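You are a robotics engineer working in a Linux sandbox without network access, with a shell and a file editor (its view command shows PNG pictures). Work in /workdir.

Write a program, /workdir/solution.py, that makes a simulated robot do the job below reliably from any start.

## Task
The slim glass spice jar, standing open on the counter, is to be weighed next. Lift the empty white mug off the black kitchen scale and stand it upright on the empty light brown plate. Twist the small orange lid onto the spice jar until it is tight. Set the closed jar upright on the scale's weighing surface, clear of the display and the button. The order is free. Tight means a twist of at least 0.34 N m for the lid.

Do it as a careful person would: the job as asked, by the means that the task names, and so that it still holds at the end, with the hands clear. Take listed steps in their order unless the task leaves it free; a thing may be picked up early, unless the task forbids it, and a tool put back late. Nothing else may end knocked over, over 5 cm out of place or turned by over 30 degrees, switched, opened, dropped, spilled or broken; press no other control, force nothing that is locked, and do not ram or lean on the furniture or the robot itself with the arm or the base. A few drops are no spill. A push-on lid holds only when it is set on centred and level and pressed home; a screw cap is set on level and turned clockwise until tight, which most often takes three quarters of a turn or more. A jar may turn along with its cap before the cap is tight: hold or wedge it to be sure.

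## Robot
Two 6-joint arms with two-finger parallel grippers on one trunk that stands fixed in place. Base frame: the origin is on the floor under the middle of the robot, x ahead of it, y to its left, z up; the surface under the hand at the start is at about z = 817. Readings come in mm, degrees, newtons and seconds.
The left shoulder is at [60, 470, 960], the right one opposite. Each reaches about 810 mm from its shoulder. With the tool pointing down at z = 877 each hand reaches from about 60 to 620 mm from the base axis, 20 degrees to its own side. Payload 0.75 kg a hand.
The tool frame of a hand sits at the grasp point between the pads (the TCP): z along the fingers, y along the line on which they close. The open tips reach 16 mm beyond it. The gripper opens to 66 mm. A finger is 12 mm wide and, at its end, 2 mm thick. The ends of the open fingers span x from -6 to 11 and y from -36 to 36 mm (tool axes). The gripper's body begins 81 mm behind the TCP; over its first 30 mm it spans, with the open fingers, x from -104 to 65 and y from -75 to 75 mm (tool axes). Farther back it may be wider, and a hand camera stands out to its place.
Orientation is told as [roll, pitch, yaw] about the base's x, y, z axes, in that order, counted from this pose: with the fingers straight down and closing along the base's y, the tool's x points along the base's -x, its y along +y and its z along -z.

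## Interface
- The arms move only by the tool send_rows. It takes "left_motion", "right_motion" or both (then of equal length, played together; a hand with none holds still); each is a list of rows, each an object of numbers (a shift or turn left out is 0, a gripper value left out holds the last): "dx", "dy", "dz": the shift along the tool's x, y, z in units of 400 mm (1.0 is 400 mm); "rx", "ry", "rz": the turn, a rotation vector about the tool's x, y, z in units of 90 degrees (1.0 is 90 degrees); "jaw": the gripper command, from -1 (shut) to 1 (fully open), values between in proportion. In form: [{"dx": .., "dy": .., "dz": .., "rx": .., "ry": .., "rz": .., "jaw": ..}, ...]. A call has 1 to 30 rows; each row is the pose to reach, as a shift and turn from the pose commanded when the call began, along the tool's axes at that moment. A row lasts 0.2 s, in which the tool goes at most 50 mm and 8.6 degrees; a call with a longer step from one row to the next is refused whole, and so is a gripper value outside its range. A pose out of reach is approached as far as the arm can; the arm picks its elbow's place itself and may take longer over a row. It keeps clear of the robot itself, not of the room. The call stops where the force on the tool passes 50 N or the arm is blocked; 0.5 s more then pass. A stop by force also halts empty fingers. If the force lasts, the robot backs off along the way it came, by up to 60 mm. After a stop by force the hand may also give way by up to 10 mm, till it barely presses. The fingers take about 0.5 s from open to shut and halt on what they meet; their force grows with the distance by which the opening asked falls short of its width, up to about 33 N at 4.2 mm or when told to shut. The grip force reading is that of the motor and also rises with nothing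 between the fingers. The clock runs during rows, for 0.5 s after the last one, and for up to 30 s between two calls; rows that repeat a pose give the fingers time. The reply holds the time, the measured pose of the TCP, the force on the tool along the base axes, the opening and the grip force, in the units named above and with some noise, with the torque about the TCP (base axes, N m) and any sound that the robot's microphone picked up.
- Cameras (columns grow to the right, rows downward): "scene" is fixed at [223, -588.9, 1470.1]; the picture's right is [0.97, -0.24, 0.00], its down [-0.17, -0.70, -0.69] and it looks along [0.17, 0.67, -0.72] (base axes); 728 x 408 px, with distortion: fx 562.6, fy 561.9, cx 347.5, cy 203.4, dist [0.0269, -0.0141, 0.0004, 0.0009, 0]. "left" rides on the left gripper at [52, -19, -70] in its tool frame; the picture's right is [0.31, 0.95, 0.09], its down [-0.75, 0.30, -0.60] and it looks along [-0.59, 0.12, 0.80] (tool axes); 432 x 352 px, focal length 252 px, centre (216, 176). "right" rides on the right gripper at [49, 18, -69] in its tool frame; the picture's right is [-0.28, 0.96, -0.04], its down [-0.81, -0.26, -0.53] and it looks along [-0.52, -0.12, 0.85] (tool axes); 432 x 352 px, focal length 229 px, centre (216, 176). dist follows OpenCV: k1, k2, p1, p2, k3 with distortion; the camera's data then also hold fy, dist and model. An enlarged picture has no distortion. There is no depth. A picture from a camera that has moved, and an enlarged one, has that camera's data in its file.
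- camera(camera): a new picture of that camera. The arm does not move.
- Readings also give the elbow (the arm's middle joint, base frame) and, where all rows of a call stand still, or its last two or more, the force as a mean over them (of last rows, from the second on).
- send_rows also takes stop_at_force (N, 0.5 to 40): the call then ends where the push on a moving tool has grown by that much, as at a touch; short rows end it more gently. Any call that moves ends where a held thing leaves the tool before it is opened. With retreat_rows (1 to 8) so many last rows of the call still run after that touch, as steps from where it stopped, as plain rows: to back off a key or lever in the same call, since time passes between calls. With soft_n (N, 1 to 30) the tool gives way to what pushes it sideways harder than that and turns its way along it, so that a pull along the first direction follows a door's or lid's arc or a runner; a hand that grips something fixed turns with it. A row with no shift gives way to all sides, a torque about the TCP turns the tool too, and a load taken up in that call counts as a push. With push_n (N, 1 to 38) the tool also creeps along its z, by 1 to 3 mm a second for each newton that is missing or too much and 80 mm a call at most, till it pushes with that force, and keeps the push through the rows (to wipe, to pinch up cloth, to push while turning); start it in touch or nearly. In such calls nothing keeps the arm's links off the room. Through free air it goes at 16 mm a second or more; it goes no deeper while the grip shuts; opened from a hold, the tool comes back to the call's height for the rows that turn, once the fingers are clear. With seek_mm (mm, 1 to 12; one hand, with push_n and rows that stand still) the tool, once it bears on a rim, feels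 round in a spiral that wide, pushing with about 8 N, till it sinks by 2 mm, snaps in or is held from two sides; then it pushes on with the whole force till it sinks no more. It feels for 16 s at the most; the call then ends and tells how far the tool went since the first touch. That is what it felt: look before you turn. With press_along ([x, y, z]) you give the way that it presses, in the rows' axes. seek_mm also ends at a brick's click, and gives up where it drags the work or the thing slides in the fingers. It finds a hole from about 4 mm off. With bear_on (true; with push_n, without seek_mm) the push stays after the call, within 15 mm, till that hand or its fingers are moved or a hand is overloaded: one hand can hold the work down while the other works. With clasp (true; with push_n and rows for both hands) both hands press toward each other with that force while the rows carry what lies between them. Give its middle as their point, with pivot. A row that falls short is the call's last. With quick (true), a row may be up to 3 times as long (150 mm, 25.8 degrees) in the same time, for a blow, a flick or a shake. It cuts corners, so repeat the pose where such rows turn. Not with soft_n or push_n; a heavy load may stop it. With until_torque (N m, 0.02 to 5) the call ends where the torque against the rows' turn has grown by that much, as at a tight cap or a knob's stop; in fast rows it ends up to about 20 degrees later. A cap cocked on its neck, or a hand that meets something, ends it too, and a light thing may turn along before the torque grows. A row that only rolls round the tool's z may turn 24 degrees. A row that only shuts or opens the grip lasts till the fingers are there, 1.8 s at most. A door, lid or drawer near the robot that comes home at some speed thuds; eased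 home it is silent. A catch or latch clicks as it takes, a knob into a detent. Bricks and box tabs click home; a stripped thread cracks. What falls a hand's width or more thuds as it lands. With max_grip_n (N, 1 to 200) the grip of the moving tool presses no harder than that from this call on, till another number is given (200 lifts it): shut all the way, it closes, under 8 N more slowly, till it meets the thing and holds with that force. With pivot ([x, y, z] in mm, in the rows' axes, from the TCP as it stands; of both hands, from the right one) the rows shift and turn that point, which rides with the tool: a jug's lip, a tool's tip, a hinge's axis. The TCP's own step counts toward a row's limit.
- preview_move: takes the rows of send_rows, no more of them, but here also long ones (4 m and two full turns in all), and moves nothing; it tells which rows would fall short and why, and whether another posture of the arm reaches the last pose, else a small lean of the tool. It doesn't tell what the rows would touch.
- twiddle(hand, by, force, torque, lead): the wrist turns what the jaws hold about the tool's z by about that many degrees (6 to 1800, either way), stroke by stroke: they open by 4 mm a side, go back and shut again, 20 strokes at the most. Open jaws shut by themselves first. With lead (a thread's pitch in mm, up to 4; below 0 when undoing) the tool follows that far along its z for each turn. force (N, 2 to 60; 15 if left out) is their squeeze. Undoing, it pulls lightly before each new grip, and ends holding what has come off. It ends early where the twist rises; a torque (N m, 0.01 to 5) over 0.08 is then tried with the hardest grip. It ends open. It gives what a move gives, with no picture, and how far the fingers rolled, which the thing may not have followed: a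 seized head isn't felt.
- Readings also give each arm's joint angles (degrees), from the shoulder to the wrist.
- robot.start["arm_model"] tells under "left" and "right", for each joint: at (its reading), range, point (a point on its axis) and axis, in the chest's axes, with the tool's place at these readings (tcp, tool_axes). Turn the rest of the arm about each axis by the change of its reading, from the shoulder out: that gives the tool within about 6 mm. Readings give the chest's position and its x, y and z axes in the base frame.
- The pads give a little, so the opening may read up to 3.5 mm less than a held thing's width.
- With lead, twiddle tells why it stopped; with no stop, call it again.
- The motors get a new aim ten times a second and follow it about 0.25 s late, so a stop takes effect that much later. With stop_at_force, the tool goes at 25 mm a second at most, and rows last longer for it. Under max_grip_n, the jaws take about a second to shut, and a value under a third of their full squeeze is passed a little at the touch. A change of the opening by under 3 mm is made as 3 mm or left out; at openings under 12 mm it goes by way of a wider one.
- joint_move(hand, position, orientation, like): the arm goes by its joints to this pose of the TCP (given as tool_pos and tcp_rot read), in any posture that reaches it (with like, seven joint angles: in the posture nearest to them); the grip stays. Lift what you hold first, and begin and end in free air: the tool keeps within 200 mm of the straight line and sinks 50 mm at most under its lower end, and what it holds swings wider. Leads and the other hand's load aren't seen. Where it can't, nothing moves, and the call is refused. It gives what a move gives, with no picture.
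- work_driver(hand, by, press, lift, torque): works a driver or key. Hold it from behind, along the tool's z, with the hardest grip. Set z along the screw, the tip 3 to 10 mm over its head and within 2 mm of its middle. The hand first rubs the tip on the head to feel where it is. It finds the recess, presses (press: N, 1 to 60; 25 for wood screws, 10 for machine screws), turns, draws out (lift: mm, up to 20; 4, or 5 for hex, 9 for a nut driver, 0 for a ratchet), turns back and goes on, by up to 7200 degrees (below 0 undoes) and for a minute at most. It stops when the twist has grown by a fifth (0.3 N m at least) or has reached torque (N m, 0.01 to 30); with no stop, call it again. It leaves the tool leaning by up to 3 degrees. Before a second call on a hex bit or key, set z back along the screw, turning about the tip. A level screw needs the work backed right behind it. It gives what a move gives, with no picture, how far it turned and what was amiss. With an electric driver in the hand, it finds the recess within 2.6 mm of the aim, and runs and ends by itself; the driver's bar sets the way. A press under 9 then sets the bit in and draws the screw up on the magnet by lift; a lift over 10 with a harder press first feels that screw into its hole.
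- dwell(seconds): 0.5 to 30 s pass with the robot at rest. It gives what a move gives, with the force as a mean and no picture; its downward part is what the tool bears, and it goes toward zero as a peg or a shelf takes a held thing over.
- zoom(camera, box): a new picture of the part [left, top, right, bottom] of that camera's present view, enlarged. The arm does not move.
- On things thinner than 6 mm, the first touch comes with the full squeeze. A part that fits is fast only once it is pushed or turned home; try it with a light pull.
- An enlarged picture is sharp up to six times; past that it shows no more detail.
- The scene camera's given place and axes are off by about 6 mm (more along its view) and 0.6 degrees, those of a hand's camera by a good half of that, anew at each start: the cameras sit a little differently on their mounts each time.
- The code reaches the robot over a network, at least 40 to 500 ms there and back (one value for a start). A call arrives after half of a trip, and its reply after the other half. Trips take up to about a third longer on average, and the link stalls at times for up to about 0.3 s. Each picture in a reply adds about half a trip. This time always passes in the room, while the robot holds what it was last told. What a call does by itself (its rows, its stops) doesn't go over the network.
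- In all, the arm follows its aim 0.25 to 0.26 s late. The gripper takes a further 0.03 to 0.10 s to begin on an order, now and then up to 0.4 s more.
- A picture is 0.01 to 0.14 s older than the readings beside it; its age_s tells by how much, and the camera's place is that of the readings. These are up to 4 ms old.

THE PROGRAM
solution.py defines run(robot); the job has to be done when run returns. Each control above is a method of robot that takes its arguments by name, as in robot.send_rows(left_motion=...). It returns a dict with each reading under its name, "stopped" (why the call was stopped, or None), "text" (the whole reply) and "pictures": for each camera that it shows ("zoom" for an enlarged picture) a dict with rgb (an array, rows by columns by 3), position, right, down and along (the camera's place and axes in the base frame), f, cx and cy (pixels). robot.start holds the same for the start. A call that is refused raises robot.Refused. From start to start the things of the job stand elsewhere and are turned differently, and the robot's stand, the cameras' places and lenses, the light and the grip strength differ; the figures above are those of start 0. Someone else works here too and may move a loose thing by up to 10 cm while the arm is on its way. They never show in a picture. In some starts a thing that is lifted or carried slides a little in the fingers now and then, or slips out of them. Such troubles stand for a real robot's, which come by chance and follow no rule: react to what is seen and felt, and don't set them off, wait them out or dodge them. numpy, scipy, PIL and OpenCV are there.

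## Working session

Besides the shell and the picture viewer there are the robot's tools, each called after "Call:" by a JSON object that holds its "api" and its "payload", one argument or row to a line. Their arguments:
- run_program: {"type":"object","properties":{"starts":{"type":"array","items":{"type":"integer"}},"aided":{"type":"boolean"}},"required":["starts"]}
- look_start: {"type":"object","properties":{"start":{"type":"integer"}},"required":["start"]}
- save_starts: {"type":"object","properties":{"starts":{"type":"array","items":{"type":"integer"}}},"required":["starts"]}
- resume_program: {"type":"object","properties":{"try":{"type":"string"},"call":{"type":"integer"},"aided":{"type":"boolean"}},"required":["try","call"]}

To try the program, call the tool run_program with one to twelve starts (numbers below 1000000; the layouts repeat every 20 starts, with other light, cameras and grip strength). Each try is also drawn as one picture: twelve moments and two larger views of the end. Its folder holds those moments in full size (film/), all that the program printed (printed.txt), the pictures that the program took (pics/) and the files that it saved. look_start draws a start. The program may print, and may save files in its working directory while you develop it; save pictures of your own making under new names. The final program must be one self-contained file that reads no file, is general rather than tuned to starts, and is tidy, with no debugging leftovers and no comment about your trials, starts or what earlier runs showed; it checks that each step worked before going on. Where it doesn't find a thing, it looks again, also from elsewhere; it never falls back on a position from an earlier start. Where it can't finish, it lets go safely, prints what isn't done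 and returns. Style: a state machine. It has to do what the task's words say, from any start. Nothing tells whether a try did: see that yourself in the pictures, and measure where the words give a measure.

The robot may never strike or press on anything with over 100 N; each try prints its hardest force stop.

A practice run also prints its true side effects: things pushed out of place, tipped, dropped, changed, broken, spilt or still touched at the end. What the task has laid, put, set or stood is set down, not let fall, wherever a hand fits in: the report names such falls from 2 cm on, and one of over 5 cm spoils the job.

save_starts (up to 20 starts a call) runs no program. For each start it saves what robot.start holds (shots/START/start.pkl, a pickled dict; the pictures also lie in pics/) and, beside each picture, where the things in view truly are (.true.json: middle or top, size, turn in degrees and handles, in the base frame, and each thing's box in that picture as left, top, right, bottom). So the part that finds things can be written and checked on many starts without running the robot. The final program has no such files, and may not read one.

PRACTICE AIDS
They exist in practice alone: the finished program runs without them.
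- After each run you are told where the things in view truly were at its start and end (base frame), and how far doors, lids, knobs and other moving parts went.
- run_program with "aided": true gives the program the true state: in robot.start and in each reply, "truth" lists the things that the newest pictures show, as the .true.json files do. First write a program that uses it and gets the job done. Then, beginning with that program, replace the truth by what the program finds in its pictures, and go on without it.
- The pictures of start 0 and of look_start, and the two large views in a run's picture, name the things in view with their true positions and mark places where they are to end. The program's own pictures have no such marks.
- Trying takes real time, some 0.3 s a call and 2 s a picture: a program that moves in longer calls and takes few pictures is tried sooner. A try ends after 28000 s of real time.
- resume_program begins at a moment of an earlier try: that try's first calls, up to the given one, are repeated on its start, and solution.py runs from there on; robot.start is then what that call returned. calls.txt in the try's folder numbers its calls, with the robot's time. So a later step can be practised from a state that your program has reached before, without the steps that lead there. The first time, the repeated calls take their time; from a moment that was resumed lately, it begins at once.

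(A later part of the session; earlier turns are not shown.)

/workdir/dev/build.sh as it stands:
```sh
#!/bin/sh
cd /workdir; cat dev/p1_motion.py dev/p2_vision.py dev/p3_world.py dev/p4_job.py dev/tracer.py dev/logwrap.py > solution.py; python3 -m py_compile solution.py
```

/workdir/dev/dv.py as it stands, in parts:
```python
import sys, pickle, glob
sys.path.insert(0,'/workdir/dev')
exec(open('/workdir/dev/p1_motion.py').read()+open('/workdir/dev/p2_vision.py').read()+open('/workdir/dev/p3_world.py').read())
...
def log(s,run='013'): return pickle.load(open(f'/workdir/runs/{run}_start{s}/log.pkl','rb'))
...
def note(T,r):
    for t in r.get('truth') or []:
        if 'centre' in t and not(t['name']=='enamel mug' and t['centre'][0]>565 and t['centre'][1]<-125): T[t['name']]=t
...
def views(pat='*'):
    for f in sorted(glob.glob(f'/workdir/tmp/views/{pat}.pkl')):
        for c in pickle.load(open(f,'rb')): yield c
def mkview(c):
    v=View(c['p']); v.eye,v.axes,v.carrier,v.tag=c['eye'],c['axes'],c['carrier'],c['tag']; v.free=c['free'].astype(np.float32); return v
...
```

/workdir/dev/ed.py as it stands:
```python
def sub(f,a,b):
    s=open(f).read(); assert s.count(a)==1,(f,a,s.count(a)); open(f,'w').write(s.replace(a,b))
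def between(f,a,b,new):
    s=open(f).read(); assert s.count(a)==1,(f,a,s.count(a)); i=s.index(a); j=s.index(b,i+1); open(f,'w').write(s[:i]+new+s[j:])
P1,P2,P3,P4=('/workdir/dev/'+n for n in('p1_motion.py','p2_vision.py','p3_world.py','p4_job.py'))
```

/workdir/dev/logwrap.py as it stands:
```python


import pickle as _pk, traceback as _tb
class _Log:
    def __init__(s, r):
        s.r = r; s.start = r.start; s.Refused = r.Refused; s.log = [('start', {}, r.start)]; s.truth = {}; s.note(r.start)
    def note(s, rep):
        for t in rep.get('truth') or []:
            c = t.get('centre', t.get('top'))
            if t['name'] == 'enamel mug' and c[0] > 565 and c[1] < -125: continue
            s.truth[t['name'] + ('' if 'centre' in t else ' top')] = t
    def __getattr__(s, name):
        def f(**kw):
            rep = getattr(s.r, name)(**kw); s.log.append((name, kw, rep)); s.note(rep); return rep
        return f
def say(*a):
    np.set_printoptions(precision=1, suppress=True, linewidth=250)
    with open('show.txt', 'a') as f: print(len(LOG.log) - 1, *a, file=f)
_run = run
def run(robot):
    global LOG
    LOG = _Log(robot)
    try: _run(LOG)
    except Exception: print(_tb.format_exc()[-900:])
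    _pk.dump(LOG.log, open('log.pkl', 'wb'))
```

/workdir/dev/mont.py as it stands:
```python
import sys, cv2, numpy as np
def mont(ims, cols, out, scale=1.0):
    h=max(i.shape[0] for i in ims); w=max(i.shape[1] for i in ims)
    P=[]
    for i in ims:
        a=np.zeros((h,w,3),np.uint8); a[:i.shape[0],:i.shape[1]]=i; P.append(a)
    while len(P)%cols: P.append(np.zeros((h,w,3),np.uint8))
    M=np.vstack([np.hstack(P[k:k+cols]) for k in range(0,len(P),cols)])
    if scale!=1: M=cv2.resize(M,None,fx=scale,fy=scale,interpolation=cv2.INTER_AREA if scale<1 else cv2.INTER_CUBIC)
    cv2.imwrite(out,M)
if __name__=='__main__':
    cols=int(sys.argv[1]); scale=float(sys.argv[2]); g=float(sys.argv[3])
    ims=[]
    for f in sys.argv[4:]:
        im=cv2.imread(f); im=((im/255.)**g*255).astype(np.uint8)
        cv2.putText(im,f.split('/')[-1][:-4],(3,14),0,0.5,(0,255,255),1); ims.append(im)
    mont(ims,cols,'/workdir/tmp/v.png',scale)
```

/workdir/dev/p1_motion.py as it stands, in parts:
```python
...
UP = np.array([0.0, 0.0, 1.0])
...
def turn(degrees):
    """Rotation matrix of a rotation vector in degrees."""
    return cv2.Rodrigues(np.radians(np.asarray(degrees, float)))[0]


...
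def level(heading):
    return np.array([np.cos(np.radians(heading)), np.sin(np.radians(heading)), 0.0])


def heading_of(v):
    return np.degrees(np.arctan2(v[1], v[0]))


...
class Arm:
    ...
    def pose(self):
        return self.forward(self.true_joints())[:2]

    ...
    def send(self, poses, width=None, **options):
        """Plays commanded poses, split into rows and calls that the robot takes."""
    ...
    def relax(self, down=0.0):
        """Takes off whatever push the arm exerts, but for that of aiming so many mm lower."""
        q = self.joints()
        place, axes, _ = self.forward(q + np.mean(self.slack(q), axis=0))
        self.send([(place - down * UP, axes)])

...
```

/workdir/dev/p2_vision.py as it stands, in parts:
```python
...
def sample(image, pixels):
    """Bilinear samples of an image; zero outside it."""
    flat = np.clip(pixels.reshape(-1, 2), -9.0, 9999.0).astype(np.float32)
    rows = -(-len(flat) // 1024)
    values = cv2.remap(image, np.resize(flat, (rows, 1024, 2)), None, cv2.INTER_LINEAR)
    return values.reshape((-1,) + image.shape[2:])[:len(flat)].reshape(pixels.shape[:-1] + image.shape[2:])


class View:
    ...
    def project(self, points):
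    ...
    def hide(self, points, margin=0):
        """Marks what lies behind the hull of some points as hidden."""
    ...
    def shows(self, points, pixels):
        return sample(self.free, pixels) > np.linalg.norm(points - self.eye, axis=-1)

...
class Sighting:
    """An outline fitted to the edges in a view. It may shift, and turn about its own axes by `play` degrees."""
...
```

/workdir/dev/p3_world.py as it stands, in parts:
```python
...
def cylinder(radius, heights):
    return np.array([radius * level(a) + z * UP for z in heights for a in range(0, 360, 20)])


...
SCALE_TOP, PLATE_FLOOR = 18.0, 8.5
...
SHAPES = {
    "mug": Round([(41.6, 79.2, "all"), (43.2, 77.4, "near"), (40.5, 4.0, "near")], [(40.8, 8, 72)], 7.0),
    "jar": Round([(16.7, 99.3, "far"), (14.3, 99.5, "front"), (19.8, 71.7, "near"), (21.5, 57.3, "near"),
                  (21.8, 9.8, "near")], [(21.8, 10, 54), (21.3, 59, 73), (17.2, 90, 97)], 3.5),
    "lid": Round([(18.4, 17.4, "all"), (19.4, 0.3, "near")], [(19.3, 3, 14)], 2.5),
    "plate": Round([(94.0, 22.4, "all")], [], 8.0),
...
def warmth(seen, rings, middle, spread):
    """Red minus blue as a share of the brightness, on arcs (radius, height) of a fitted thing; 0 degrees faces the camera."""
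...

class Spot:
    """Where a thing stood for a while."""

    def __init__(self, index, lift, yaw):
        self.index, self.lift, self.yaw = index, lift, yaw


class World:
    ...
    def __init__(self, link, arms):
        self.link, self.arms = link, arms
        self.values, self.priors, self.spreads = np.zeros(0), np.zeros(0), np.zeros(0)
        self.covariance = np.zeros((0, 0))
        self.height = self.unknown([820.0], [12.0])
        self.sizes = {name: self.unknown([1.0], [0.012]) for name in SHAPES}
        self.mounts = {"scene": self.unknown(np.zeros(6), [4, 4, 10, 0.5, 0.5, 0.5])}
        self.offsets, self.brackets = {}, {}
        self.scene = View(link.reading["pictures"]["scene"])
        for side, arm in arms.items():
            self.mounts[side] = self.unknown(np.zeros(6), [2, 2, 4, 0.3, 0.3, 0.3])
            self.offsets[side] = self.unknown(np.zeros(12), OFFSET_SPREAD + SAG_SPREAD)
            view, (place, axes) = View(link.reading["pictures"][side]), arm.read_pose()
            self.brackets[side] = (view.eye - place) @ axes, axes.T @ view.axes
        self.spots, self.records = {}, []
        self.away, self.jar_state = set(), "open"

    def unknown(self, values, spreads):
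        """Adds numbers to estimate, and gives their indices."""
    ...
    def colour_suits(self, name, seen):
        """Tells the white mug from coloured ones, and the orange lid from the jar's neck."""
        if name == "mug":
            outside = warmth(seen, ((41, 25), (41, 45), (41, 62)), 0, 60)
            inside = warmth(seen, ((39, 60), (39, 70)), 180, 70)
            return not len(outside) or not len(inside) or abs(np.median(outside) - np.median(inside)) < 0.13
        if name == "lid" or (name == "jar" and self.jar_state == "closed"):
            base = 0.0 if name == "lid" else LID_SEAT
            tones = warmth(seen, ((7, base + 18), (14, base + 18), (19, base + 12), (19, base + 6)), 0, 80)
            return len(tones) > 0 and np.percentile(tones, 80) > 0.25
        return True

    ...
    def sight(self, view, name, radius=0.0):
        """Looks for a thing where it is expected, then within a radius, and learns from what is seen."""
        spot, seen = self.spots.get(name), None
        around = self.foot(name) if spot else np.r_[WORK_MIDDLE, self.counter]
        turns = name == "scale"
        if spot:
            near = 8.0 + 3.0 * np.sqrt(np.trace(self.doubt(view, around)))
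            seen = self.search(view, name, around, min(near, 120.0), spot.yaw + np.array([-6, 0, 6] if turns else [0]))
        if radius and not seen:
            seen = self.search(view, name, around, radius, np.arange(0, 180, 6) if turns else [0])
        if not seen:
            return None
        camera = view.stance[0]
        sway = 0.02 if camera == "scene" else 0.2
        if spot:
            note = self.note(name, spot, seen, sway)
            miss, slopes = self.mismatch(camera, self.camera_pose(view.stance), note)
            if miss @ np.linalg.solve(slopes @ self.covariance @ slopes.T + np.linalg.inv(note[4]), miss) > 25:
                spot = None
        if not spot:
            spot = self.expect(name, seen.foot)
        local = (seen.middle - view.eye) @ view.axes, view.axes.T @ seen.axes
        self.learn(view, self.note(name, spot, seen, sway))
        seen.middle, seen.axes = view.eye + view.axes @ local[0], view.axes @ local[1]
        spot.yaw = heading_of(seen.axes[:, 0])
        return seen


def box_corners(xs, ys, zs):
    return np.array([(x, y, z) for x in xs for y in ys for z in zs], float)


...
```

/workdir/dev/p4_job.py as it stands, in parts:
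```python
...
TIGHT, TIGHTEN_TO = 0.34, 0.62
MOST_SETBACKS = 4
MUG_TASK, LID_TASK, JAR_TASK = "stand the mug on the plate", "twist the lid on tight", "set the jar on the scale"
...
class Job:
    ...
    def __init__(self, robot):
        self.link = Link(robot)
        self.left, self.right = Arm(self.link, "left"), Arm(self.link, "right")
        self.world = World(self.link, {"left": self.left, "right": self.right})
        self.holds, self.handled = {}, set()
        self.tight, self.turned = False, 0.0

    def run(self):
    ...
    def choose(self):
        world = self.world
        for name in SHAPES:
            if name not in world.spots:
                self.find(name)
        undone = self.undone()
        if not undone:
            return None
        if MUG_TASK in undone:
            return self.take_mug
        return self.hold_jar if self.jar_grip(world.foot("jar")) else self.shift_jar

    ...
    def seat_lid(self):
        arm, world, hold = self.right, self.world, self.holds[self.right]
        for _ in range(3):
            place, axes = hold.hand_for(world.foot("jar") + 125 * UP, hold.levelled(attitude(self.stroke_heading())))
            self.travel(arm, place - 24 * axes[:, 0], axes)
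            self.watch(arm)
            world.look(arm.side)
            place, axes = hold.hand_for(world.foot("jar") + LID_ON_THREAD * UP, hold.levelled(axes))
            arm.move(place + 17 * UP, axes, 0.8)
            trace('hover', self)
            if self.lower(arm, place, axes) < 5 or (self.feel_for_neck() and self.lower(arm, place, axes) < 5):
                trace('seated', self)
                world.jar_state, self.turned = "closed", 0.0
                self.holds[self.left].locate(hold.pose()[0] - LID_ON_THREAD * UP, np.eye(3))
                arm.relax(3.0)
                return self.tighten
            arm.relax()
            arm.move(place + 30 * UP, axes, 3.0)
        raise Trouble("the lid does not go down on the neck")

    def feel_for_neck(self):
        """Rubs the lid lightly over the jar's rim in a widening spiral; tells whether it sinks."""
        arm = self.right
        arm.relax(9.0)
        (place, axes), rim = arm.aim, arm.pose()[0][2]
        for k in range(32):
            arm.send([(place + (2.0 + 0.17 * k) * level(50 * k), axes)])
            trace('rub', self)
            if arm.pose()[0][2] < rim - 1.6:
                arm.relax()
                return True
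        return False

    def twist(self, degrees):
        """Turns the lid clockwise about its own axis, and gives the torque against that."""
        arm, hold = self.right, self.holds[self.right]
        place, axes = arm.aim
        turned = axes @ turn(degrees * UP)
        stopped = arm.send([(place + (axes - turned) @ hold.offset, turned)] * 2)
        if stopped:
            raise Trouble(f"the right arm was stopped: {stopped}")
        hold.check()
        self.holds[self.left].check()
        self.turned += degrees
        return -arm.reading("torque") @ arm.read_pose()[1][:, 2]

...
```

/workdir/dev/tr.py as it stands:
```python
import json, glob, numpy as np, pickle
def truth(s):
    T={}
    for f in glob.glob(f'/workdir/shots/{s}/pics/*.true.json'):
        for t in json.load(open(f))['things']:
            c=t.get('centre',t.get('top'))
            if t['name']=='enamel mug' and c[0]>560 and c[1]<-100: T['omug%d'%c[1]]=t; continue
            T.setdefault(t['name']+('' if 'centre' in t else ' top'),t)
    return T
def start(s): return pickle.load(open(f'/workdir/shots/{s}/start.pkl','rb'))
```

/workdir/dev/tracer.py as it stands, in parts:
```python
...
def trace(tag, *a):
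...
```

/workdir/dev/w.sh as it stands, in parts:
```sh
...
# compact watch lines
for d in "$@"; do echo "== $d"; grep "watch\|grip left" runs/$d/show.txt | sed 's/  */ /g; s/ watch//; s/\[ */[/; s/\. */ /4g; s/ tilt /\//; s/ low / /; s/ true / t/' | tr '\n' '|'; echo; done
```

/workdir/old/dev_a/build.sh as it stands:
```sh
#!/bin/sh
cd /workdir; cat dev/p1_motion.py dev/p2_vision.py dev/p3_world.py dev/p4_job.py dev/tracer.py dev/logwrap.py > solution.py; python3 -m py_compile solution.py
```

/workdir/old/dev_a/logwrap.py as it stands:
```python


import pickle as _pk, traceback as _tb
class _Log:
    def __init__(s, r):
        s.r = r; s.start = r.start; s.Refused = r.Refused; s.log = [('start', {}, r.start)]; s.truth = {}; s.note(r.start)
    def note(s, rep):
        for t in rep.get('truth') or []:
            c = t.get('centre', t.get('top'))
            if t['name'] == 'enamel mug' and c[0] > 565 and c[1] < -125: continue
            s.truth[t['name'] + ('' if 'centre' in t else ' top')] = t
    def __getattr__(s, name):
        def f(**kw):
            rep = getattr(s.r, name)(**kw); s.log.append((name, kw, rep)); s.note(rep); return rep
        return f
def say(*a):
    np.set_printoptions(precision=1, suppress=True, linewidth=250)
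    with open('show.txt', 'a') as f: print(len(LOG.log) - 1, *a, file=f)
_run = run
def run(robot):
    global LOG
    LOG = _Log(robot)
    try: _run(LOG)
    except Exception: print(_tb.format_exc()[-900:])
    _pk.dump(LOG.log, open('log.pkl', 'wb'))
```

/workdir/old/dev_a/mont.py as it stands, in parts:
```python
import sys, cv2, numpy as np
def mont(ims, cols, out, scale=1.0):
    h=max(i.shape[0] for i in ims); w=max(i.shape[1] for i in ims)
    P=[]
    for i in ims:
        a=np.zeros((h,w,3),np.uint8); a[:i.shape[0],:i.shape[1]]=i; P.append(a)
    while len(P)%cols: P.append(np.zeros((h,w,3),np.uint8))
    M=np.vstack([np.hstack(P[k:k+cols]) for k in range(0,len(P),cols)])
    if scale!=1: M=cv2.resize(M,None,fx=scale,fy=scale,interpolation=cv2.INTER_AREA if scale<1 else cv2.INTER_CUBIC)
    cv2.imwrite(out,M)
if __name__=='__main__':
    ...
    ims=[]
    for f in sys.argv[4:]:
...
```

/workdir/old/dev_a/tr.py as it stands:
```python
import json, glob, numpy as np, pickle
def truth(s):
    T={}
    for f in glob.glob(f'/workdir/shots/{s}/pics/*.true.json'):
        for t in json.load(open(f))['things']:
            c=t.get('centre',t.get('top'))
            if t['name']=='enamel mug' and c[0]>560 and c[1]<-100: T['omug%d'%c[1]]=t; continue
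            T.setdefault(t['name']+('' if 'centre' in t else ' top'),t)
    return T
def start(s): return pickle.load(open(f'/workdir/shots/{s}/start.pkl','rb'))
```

View /workdir/tmp/v.png

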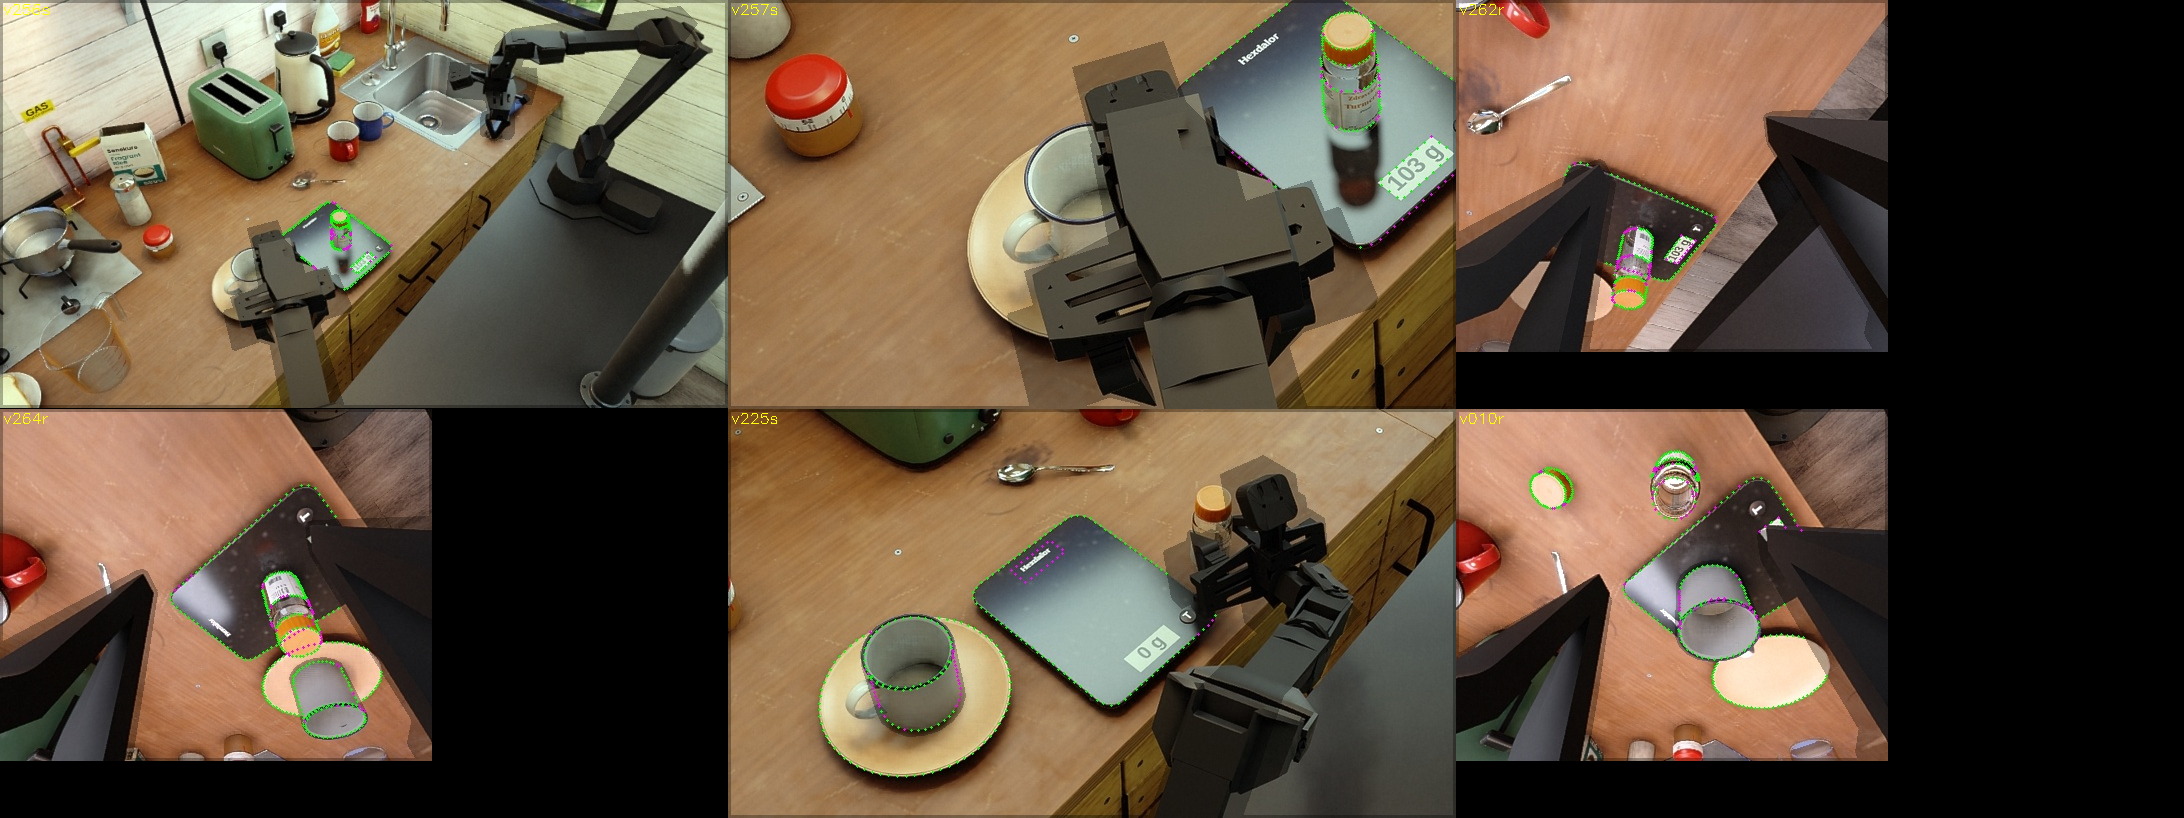

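```bash
cd /workdir && rm -f runs/017_start45/log.pkl && find runs/017_start45 -name 'v[0-9][0-9][0-9][0-9]*.jpg' -delete; rm -rf runs/017_start45/pics; du -sh runs/017_start45; cd dev; export OMP_NUM_THREADS=1; time python3 replay.py ../runs/017_start4[012467] ../runs/017_start52; ls ../tmp/views
cat > /tmp/e.py <<'EOF'
import sys; sys.path.insert(0,'/workdir/dev')
from ed import *
sub(P3,'''class Spot:
''','''def window_contrast(seen, end):
    """How much the place where a display would be, at one end of the fitted scale, differs from its surroundings."""
    view, colours = seen.view, []
    for xs in ((79, 86, 93), (68, 103)):
        points = seen.foot + box_corners(end * np.array(xs), range(-24, 25, 6), [SCALE_TOP]) @ seen.axes.T
        pixels = view.project(points)
        if not view.shows(points, pixels).all():
            return 0.0
        colours.append(np.median(sample(view.lab, pixels), axis=0))
    return np.linalg.norm(colours[0] - colours[1])


class Spot:
''')
sub(P3,'''        self.away, self.jar_state = set(), "open"
''','''        self.away, self.jar_state = set(), "open"
        self.display_way = -level(0)
''')
sub(P3,'''        spot.yaw = heading_of(seen.axes[:, 0])
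''','''        if turns:
            spot.yaw = heading_of(seen.axes[:, 0])
            self.display_way += level(spot.yaw) * (window_contrast(seen, 1) - window_contrast(seen, -1))
            spot.yaw += 180 * (level(spot.yaw) @ self.display_way > 0)
''')
sub(P4,'''        if not undone:
            return None
''','''        self.rounds += 1
        if not undone or self.rounds > MOST_ROUNDS:
            return None
''')
sub(P4,'''        self.tight, self.turned = False, 0.0
''','''        self.tight, self.turned, self.rounds = False, 0.0, 0
''')
sub(P4,'MOST_SETBACKS = 4','MOST_SETBACKS, MOST_ROUNDS = 4, 8')
sub('/workdir/dev/logwrap.py',"            rep = getattr","            assert len(s.log) < 900\n            rep = getattr")
EOF
python3 /tmp/e.py
cat > an25.py <<'EOF'
from dv import *
rows=[]
for c in views():
    if 'scale' not in c['true'] or c['holds'].get(c['cam']): continue
    v=mkview(c); f,yaw=c['true']['scale']
    if 'scale' in c['est']: f=c['est']['scale'][0]
    else: continue
    s=Sighting(v,SHAPES['scale'],f,turn(yaw*UP),(0,0,10),4,8)
    if s.shown>.45 and s.merit>.47:
        if 'mug' in c['true'] and 'mug' not in c['away']: v.hide(c['true']['mug'][0]+cylinder(45,(0,80)))
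        rows.append((v.tag,window_contrast(s,-1),window_contrast(s,1)))
A=np.array([r[1:] for r in rows]); print(len(A)); 
print(np.percentile(A[A[:,0]>0,0],[0,5,25,50,75]),(A[:,0]>0).sum(),np.percentile(A[A[:,1]>0,1],[25,50,75,95,100]),(A[:,1]>0).sum())
print([(t,round(a),round(b)) for t,a,b in rows if b>a+6])
EOF
python3 an25.py
```

```text
25M	runs/017_start45
016_start23.pkl
016_start32.pkl
016_start34.pkl
016_start35.pkl
016_start48.pkl
016_start58.pkl
017_start40.pkl
017_start41.pkl
017_start42.pkl
017_start44.pkl
017_start46.pkl
017_start47.pkl
017_start52.pkl
143
[21.1 33.7 58.1 65.9 72.1] 85 [ 0.9  3.8 10.2 21.2 26.7] 66
[('16_23_77l', 0, 12), ('16_35_79l', 0, 7), ('16_35_195s', 0, 7), ('17_41_79l', 0, 18), ('17_44_78l', 0, 11), ('17_44_86r', 0, 10), ('17_46_79r', 0, 10), ('17_46_234r', 0, 13), ('17_47_73l', 0, 26), ('17_52_74l', 0, 10)]
real	1m31.868s
user	2m47.297s
sys	0m5.243s
```

```bash
cd /workdir/dev && python3 - <<'EOF'
from ed import *
sub(P3,'''    return np.linalg.norm(colours[0] - colours[1])
''','''    return max(np.linalg.norm(colours[0] - colours[1]) - 25.0, 0.0)
''')
sub(P3,'''    """How much the place where a display would be, at one end of the fitted scale, differs from its surroundings."""''','''    """How clearly a display stands out at one end of the fitted scale; mere print does not count."""''')
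EOF
cd ..; for s in 40 41 42 44 46 47 52; do echo "--- $s trims: $(wc -l < runs/017_start$s/trim.txt)"; grep -E 'hover|seated|tight t|lower [1-9]|NONE|NO-(mug|jar|lid)$' runs/017_start$s/show.txt | awk '$1>20' | cut -c1-190; done
```

```text
--- 40 trims: 39
93 hover turned 0 w 41.7 37.8 Rz 124.4 lid-jar [ -1.   0. 103.] tilt 2 0 rel 248 jyaw -56 jz 0
100   lower 1.884819778163319 13.9/6 9.2/2 6.5/6 3.4/5 1.9/14 2.0/16 1.9/5
100 seated turned 0 w 41.7 37.8 Rz 109.1 lid-jar [-1.  0. 88.] tilt 1 1 rel 248 jyaw -56 jz 0
157 tight turned 275 w 41.4 37.5 Rz 108.9 10 2 11 15 7 19 19 10 14 25 24 41 67 90 lid-jar [-1.  0. 85.] tilt 1 1 rel 158 jyaw -56 jz 1
186   lower 3.023775714849876 14.2/4 10.0/5 6.1/5 3.1/6 3.2/6 3.0/8
--- 41 trims: 53
72   look left plate75 NO-mug
110 hover turned 0 w 41.6 37.3 Rz 126.9 lid-jar [ -1.   1. 104.] tilt 2 0 rel 135 jyaw -92 jz 0
117   lower 1.099653749195113 15.9/7 11.0/6 8.0/6 4.5/6 1.4/7 1.3/13 1.1/18
117 seated turned 0 w 41.6 37.3 Rz 110.3 lid-jar [ 0.  1. 88.] tilt 0 0 rel 135 jyaw -92 jz 0
174 tight turned 280 w 40.9 37.7 Rz 108.3 5 9 -1 2 1 1 11 11 6 9 42 49 62 76 lid-jar [-1.  0. 85.] tilt 1 1 rel 45 jyaw -97 jz 1
204   lower 1.3945565041856298 12.3/6 3.8/3 1.2/6 1.3/7 1.4/9
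--- 42 trims: 54
104 hover turned 0 w 40.8 37.5 Rz 124.8 lid-jar [  2.  -1. 103.] tilt 2 0 rel 248 jyaw 40 jz 0
107   lower 12.197639170508864 12.5/9 12.3/15 12.2/1
149 hover turned 0 w 40.8 37.5 Rz 125.5 lid-jar [  2.   1. 104.] tilt 3 0 rel 249 jyaw 40 jz 0
154 seated turned 0 w 40.8 37.5 Rz 109.2 lid-jar [ 1.  0. 88.] tilt 1 1 rel 250 jyaw 41 jz 0
208 tight turned 277 w 40.8 37.8 Rz 108.6 9 6 8 1 2 -2 11 10 6 9 10 11 63 92 lid-jar [ 0.  0. 86.] tilt 0 0 rel 160 jyaw 40 jz 1
--- 44 trims: 47
100 hover turned 0 w 41.9 37.4 Rz 124.8 lid-jar [ -1.   1. 103.] tilt 2 0 rel 200 jyaw 17 jz 0
107   lower 1.0196873578014447 13.2/6 9.8/7 5.7/-1 2.2/6 0.8/9 0.8/16 1.0/6
107 seated turned 0 w 41.9 37.4 Rz 109.2 lid-jar [ 0.  1. 88.] tilt 1 1 rel 200 jyaw 17 jz 0
169 tight turned 286 w 41.1 37.7 Rz 108.6 4 5 4 8 6 9 9 13 18 27 49 55 65 73 lid-jar [-1.  0. 86.] tilt 0 0 rel 109 jyaw 8 jz 0
198   lower 1.7942909167421703 14.8/4 10.2/6 5.8/6 1.9/6 1.9/6 1.8/10
--- 46 trims: 79
97 hover turned 0 w 42.2 38.1 Rz 127.0 lid-jar [ -2.  -2. 106.] tilt 2 0 rel 79 jyaw -92 jz 0
101   lower 10.489339279518617 12.3/-3 10.8/2 10.5/14 10.5/1
120 seated turned 0 w 42.2 38.1 Rz 109.3 lid-jar [ 0.  0. 89.] tilt 1 1 rel 79 jyaw -92 jz 0
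188 tight turned 277 w 42.2 38.1 Rz 105.3 5 3 1 9 6 10 8 6 9 2 10 10 40 76 lid-jar [ 0. -1. 85.] tilt 1 1 rel 349 jyaw -93 jz 1
226   look scene NO-jar
227   look scene mug48 plate61 scale47 NO-jar
274   look scene NO-jar
275   look scene mug54 plate60 scale49 NO-jar
317   look scene NO-jar
318   look scene mug50 plate60 NO-jar
--- 47 trims: 41
98 hover turned 0 w 42.1 37.8 Rz 125.5 lid-jar [  0.   2. 104.] tilt 2 0 rel 56 jyaw 148 jz 0
101   lower 13.159496869850727 13.1/12 13.0/18 13.2/4
134   lower 1.3109723482969002 r121.1(2,3) r121.1(2,3) r121.1(3,3) r121.1(3,3) r121.1(2,3) r121.1(2,3) r121.1(2,3) r121.1(2,3) r121.1(4,4) r121.1(4,4) r121.1(3,4) r120.9(1,2) r121.1(1,2) r12
134 seated turned 0 w 42.1 37.4 Rz 109.2 lid-jar [-1.  0. 88.] tilt 0 0 rel 57 jyaw 149 jz 0
188 tight turned 276 w 42.1 38.2 Rz 110.9 0 2 2 3 1 2 4 3 3 2 3 10 9 89 lid-jar [ 0.  0. 85.] tilt 0 0 rel 328 jyaw 149 jz 2
216   lower 1.7746020862989553 12.7/4 8.7/5 5.7/5 3.2/5 1.8/6 1.8/5 1.8/8
--- 52 trims: 47
100 hover turned 0 w 42.0 38.1 Rz 127.2 lid-jar [ -1.  -1. 104.] tilt 1 0 rel 65 jyaw -30 jz 1
104   lower 11.614389932369818 15.0/5 12.2/5 11.4/6 11.6/5
144 hover turned 0 w 42.0 38.1 Rz 126.8 lid-jar [ -1.  -1. 104.] tilt 2 0 rel 65 jyaw -30 jz 1
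147   lower 10.866560185071535 11.0/6 10.9/7 10.9/21
158 seated turned 0 w 42.0 38.1 Rz 110.3 lid-jar [-1.  0. 89.] tilt 1 1 rel 65 jyaw -30 jz 0
220 tight turned 288 w 42.0 38.1 Rz 107.7 0 4 -1 4 2 2 5 3 4 6 6 5 13 82 lid-jar [ 0.  0. 85.] tilt 1 1 rel 336 jyaw -31 jz 1
```

```bash
cd /workdir; awk '$1>215' runs/017_start46/show.txt | grep -v watch | cut -c1-150; for s in 42 45 52 47 46; do grep -o 'r1[12][0-9]\.[0-9](.*)' runs/017_start$s/show.txt | sed 's/r1//g' | cut -c1-420; done
```

```text
217   lower -1.0495541277487064 13.8/6 11.0/3 7.2/5 4.8/5 2.3/5 -0.9/4 -0.9/8 -1.0/10
221 end turned 277 w 64.1 66.0 Rz 220.5 lid-jar [ 0.  0. 86.] tilt 0 0 rel 349 jyaw -92 jz 18
221 == place_jar t261 m[ 3.9 -2.5  1.7] j[ 2.2 -1.2  2.2]
225   look scene mug48 plate61 scale48
226   look scene NO-jar
227   look scene mug48 plate61 scale47 NO-jar
231   look right scale67 jar64
234   look right mug76 plate81 scale67 jar68
236   look right mug78 plate62 scale56 jar74
245   grip right 41.8 32.7
265   lower -0.2852183726271278 21.7/5 12.5/3 4.9/4 -0.3/5 -0.3/6 -0.3/7
269 == shift_jar t323 m[ 3.9 -2.5  2.5] j[ 2.2 -2.2  3. ]
273   look scene mug54 plate60 scale47
274   look scene NO-jar
275   look scene mug54 plate60 scale49 NO-jar
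279   look right scale64 jar66
282   look left scale61 jar67
284   look left scale49 jar56
286   look left jar54
288   grip left 41.8 32.9
288 == hold_jar t354 m[ 4.3 -2.6  2.4] j[ 1.1 -3.6  2.9]
289   look scene mug69 plate78 scale72
308   lower 0.38646910442298577 10.6/3 2.9/3 0.4/6 0.2/7 0.4/7
312 end turned 277 w 63.8 63.9 Rz 221.1 lid-jar [ 0.  0. 86.] tilt 0 0 rel 349 jyaw -91 jz 18
312 == place_jar t376 m[ 4.3 -2.5  2.4] j[ 2.8 -4.1  2.9]
316   look scene mug51 plate60
317   look scene NO-jar
318   look scene mug50 plate60 NO-jar
322   look right scale66 jar62
20.1(2,1) 20.1(2,1) 20.1(2,1) 20.1(2,1) 20.1(2,1) 20.1(2,1) 20.1(2,1) 20.1(3,0) 20.3(2,0) 20.3(2,0) 20.2(2,0) 20.3(2,0) 20.2(1,0) 20.2(2,0) 21.7(5,0) 21.4(6,1) 21.8(4,3) 21.5(1,4) 20.9(1,4) 20.9(0,2) 21.0(0,2) 21.6(6,-1) 21.0(8,2) 20.8(6,6) 20.9(5,7) 20.7(3,5) 20.8(1,2) 20.6(3,-2) 20.5(7,-3) 20.7(10,2) 20.5(8,7) 20.4(7,8)
20.0(5,1) 20.0(5,1) 20.0(5,1) 20.0(5,1) 20.1(5,1) 20.1(5,1) 20.1(5,1) 20.1(5,1) 20.1(5,1) 20.0(6,1) 20.0(6,1) 20.1(5,1) 20.2(4,0) 20.2(4,0) 20.3(5,0) 20.0(6,1) 20.0(6,1) 19.9(6,1) 20.2(5,1) 20.1(5,0) 20.0(5,0) 20.3(6,0) 20.1(8,1) 20.0(6,3) 20.1(5,4) 20.4(4,4) 20.3(2,2) 20.3(2,1) 20.0(6,-1) 20.1(9,2) 20.2(8,8) 20.2(7,8)
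22.5(-1,0) 21.8(0,0) 22.0(-1,1) 21.8(-1,1) 21.7(-2,0) 21.7(-2,0) 21.8(-1,-2) 22.6(0,-1) 22.3(1,1) 22.3(0,2) 21.7(0,2) 21.8(-2,0) 21.7(-2,-1) 22.0(0,-3) 22.1(1,-1) 21.8(3,1) 22.0(2,2) 21.7(1,2) 21.6(-2,0) 21.8(-3,-1) 21.9(-1,-3) 21.9(1,-2) 22.0(4,0) 21.9(1,4) 21.9(1,4) 21.7(-4,1) 21.6(-5,-1) 22.2(-2,-6) 22.1(3,-4) 21.8(5,-1) 21.8(3,4) 21.8(2,5)
21.0(0,-1) 20.8(1,0) 20.6(1,1) 15.4(-1,0)
21.1(2,3) 21.1(2,3) 21.1(3,3) 21.1(3,3) 21.1(2,3) 21.1(2,3) 21.1(2,3) 21.1(2,3) 21.1(4,4) 21.1(4,4) 21.1(3,4) 20.9(1,2) 21.1(1,2) 21.1(1,2) 21.1(3,2) 20.9(4,2) 20.8(4,2) 20.8(4,2) 20.9(2,1) 20.8(1,1) 20.9(1,1) 20.8(5,0) 20.9(5,0) 20.8(5,0) 20.6(4,1) 20.6(0,1) 15.7(-1,0)
20.2(2,0) 20.2(2,0) 20.2(2,0) 20.2(2,0) 20.3(2,0) 20.4(1,-1) 20.4(1,-1) 20.4(1,-1) 20.2(2,1) 20.3(1,1) 20.3(1,1) 20.3(1,0) 15.9(0,-1)
```

```bash
cd /workdir && python3 dev/mont.py 3 1.0 1.0 runs/017_start46/v226s.jpg runs/017_start46/v227s.jpg runs/017_start41/v072l.jpg
```

```text
(no output)
```

View /workdir/tmp/v.png

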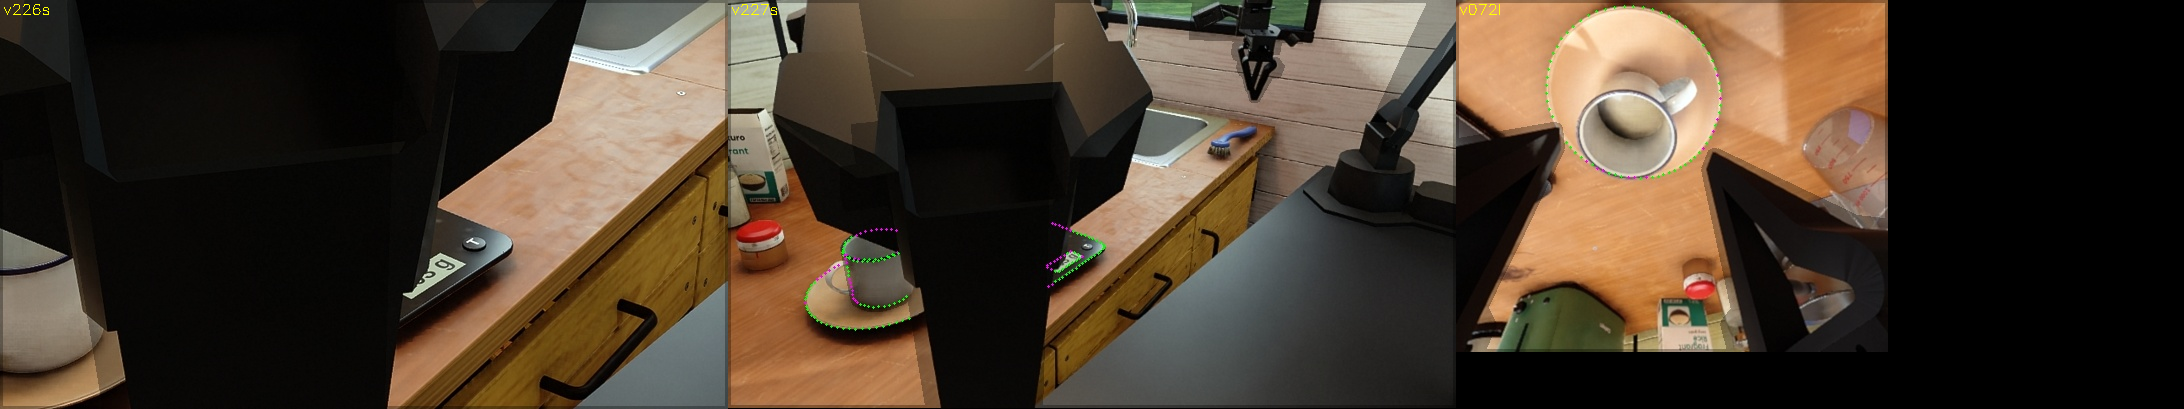

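```bash
cd /workdir/dev && cat > an26.py <<'EOF'
from dv import *
for s,a,b in ((42,104,142),(47,98,130),(52,100,138)):
    L=log(s,'017'); T={}; out=[]
    for i,(n,kw,r) in enumerate(L[:b]):
        note(T,r)
        if i==a: p0=np.array(r['right_tool_pos']); l0=np.array(T['lid']['centre']); j0=np.array(T['spice jar']['centre'])
        if i>a and 'right_tool_pos' in r and i%2: out.append('%.1f,%.1f|%d,%d'%(*(np.array(r['right_tool_pos'])-p0)[:2],*(np.array(T['lid']['centre'])-l0)[:2]))
    print(s,*out)
D=[]
for c in views():
    if 'mug' not in c['true'] or 'mug' in c['away'] or 'mug' not in c['est']: continue
    v=mkview(c); s=Sighting(v,SHAPES['mug'],c['est']['mug'][0],np.eye(3),(0,0,0),4,8)
    if s.shown>.45 and s.merit>.48:
        o=warmth(s,((41,25),(41,45),(41,62)),0,60); i=warmth(s,((39,60),(39,70)),180,70)
        if len(o) and len(i): D.append((np.median(o)-np.median(i),v.tag))
D.sort(); print(len(D),[(round(float(d),2),t) for d,t in D[:3]+D[-6:]])
EOF
python3 an26.py
```

```text
42 -0.2,-0.8|0,0 0.5,0.5|0,1 1.3,0.9|1,2 1.4,0.9|1,2 1.1,0.9|1,2 1.1,0.8|1,2 2.9,1.3|3,2 2.6,1.6|3,2 0.3,0.6|0,1 4.4,-0.1|4,1 2.7,3.4|3,4 -1.3,3.8|-1,5 -2.7,1.1|-3,2 5.2,1.3|5,2 1.6,6.0|2,7 -3.3,0.7|-3,2 3.6,-3.9|4,-3 5.3,6.5|5,7 3.4,8.0|4,9
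47 -0.1,-0.4|0,0 1.2,0.9|1,1 3.0,2.4|3,2 3.1,2.4|4,2 3.0,2.4|3,2 2.8,2.1|3,2 4.3,2.9|5,3 4.1,3.1|4,3 1.4,0.9|2,1 4.0,0.7|4,1 5.8,1.6|6,1 2.9,0.6|3,0 1.3,-0.5|2,0 8.0,0.3|8,0 7.4,1.3|8,1 -1.6,-1.7|-1,-2
52 0.1,0.5|0,1 -1.6,-0.1|-1,0 -1.9,0.2|-2,1 0.2,0.8|1,1 -0.4,1.2|0,2 -1.3,0.3|-1,1 0.5,-0.2|1,0 0.4,2.2|1,3 -2.0,0.4|-2,1 -0.9,-2.6|0,-2 3.1,1.1|4,2 0.9,2.2|1,3 -3.5,-1.0|-3,0 1.7,-1.6|2,-1 2.0,4.2|2,5 -4.2,1.0|-4,2 -2.2,-5.7|-2,-5 5.5,-0.3|6,0 1.8,4.9|2,6
141 [(-0.05, '17_40_22l'), (-0.05, '17_41_27l'), (-0.05, '16_32_28l'), (0.07, '17_44_206s'), (0.07, '16_23_68l'), (0.08, '17_42_66l'), (0.09, '16_34_63l'), (0.1, '17_47_66l'), (0.3, '17_46_253r')]
```

```bash
cd /workdir/dev && python3 - <<'EOF'
from ed import *
between(P4,'    def feel_for_neck(self):','    def twist(','''    def feel_for_neck(self, middle):
        """Rubs the lid lightly over the jar's rim in a widening spiral about a place; tells whether it sinks."""
        arm = self.right
        arm.relax(9.0)
        (place, axes), rim = arm.aim, arm.pose()[0][2]
        for k in range(44):
            place = place + 0.17 * (middle - arm.pose()[0]) * [1, 1, 0]
            arm.send([(place + (1.8 + 0.1 * k) * level(50 * k), axes)])
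            trace('rub', self)
            if arm.pose()[0][2] < rim - 2.0:
                arm.relax()
                return True
        return False

''')
sub(P4,'self.feel_for_neck()','self.feel_for_neck(place)')
sub(P3,'abs(np.median(outside) - np.median(inside)) < 0.13','-0.13 < np.median(outside) - np.median(inside) < 0.22')
EOF
sh build.sh
```

```text
(no output)
```

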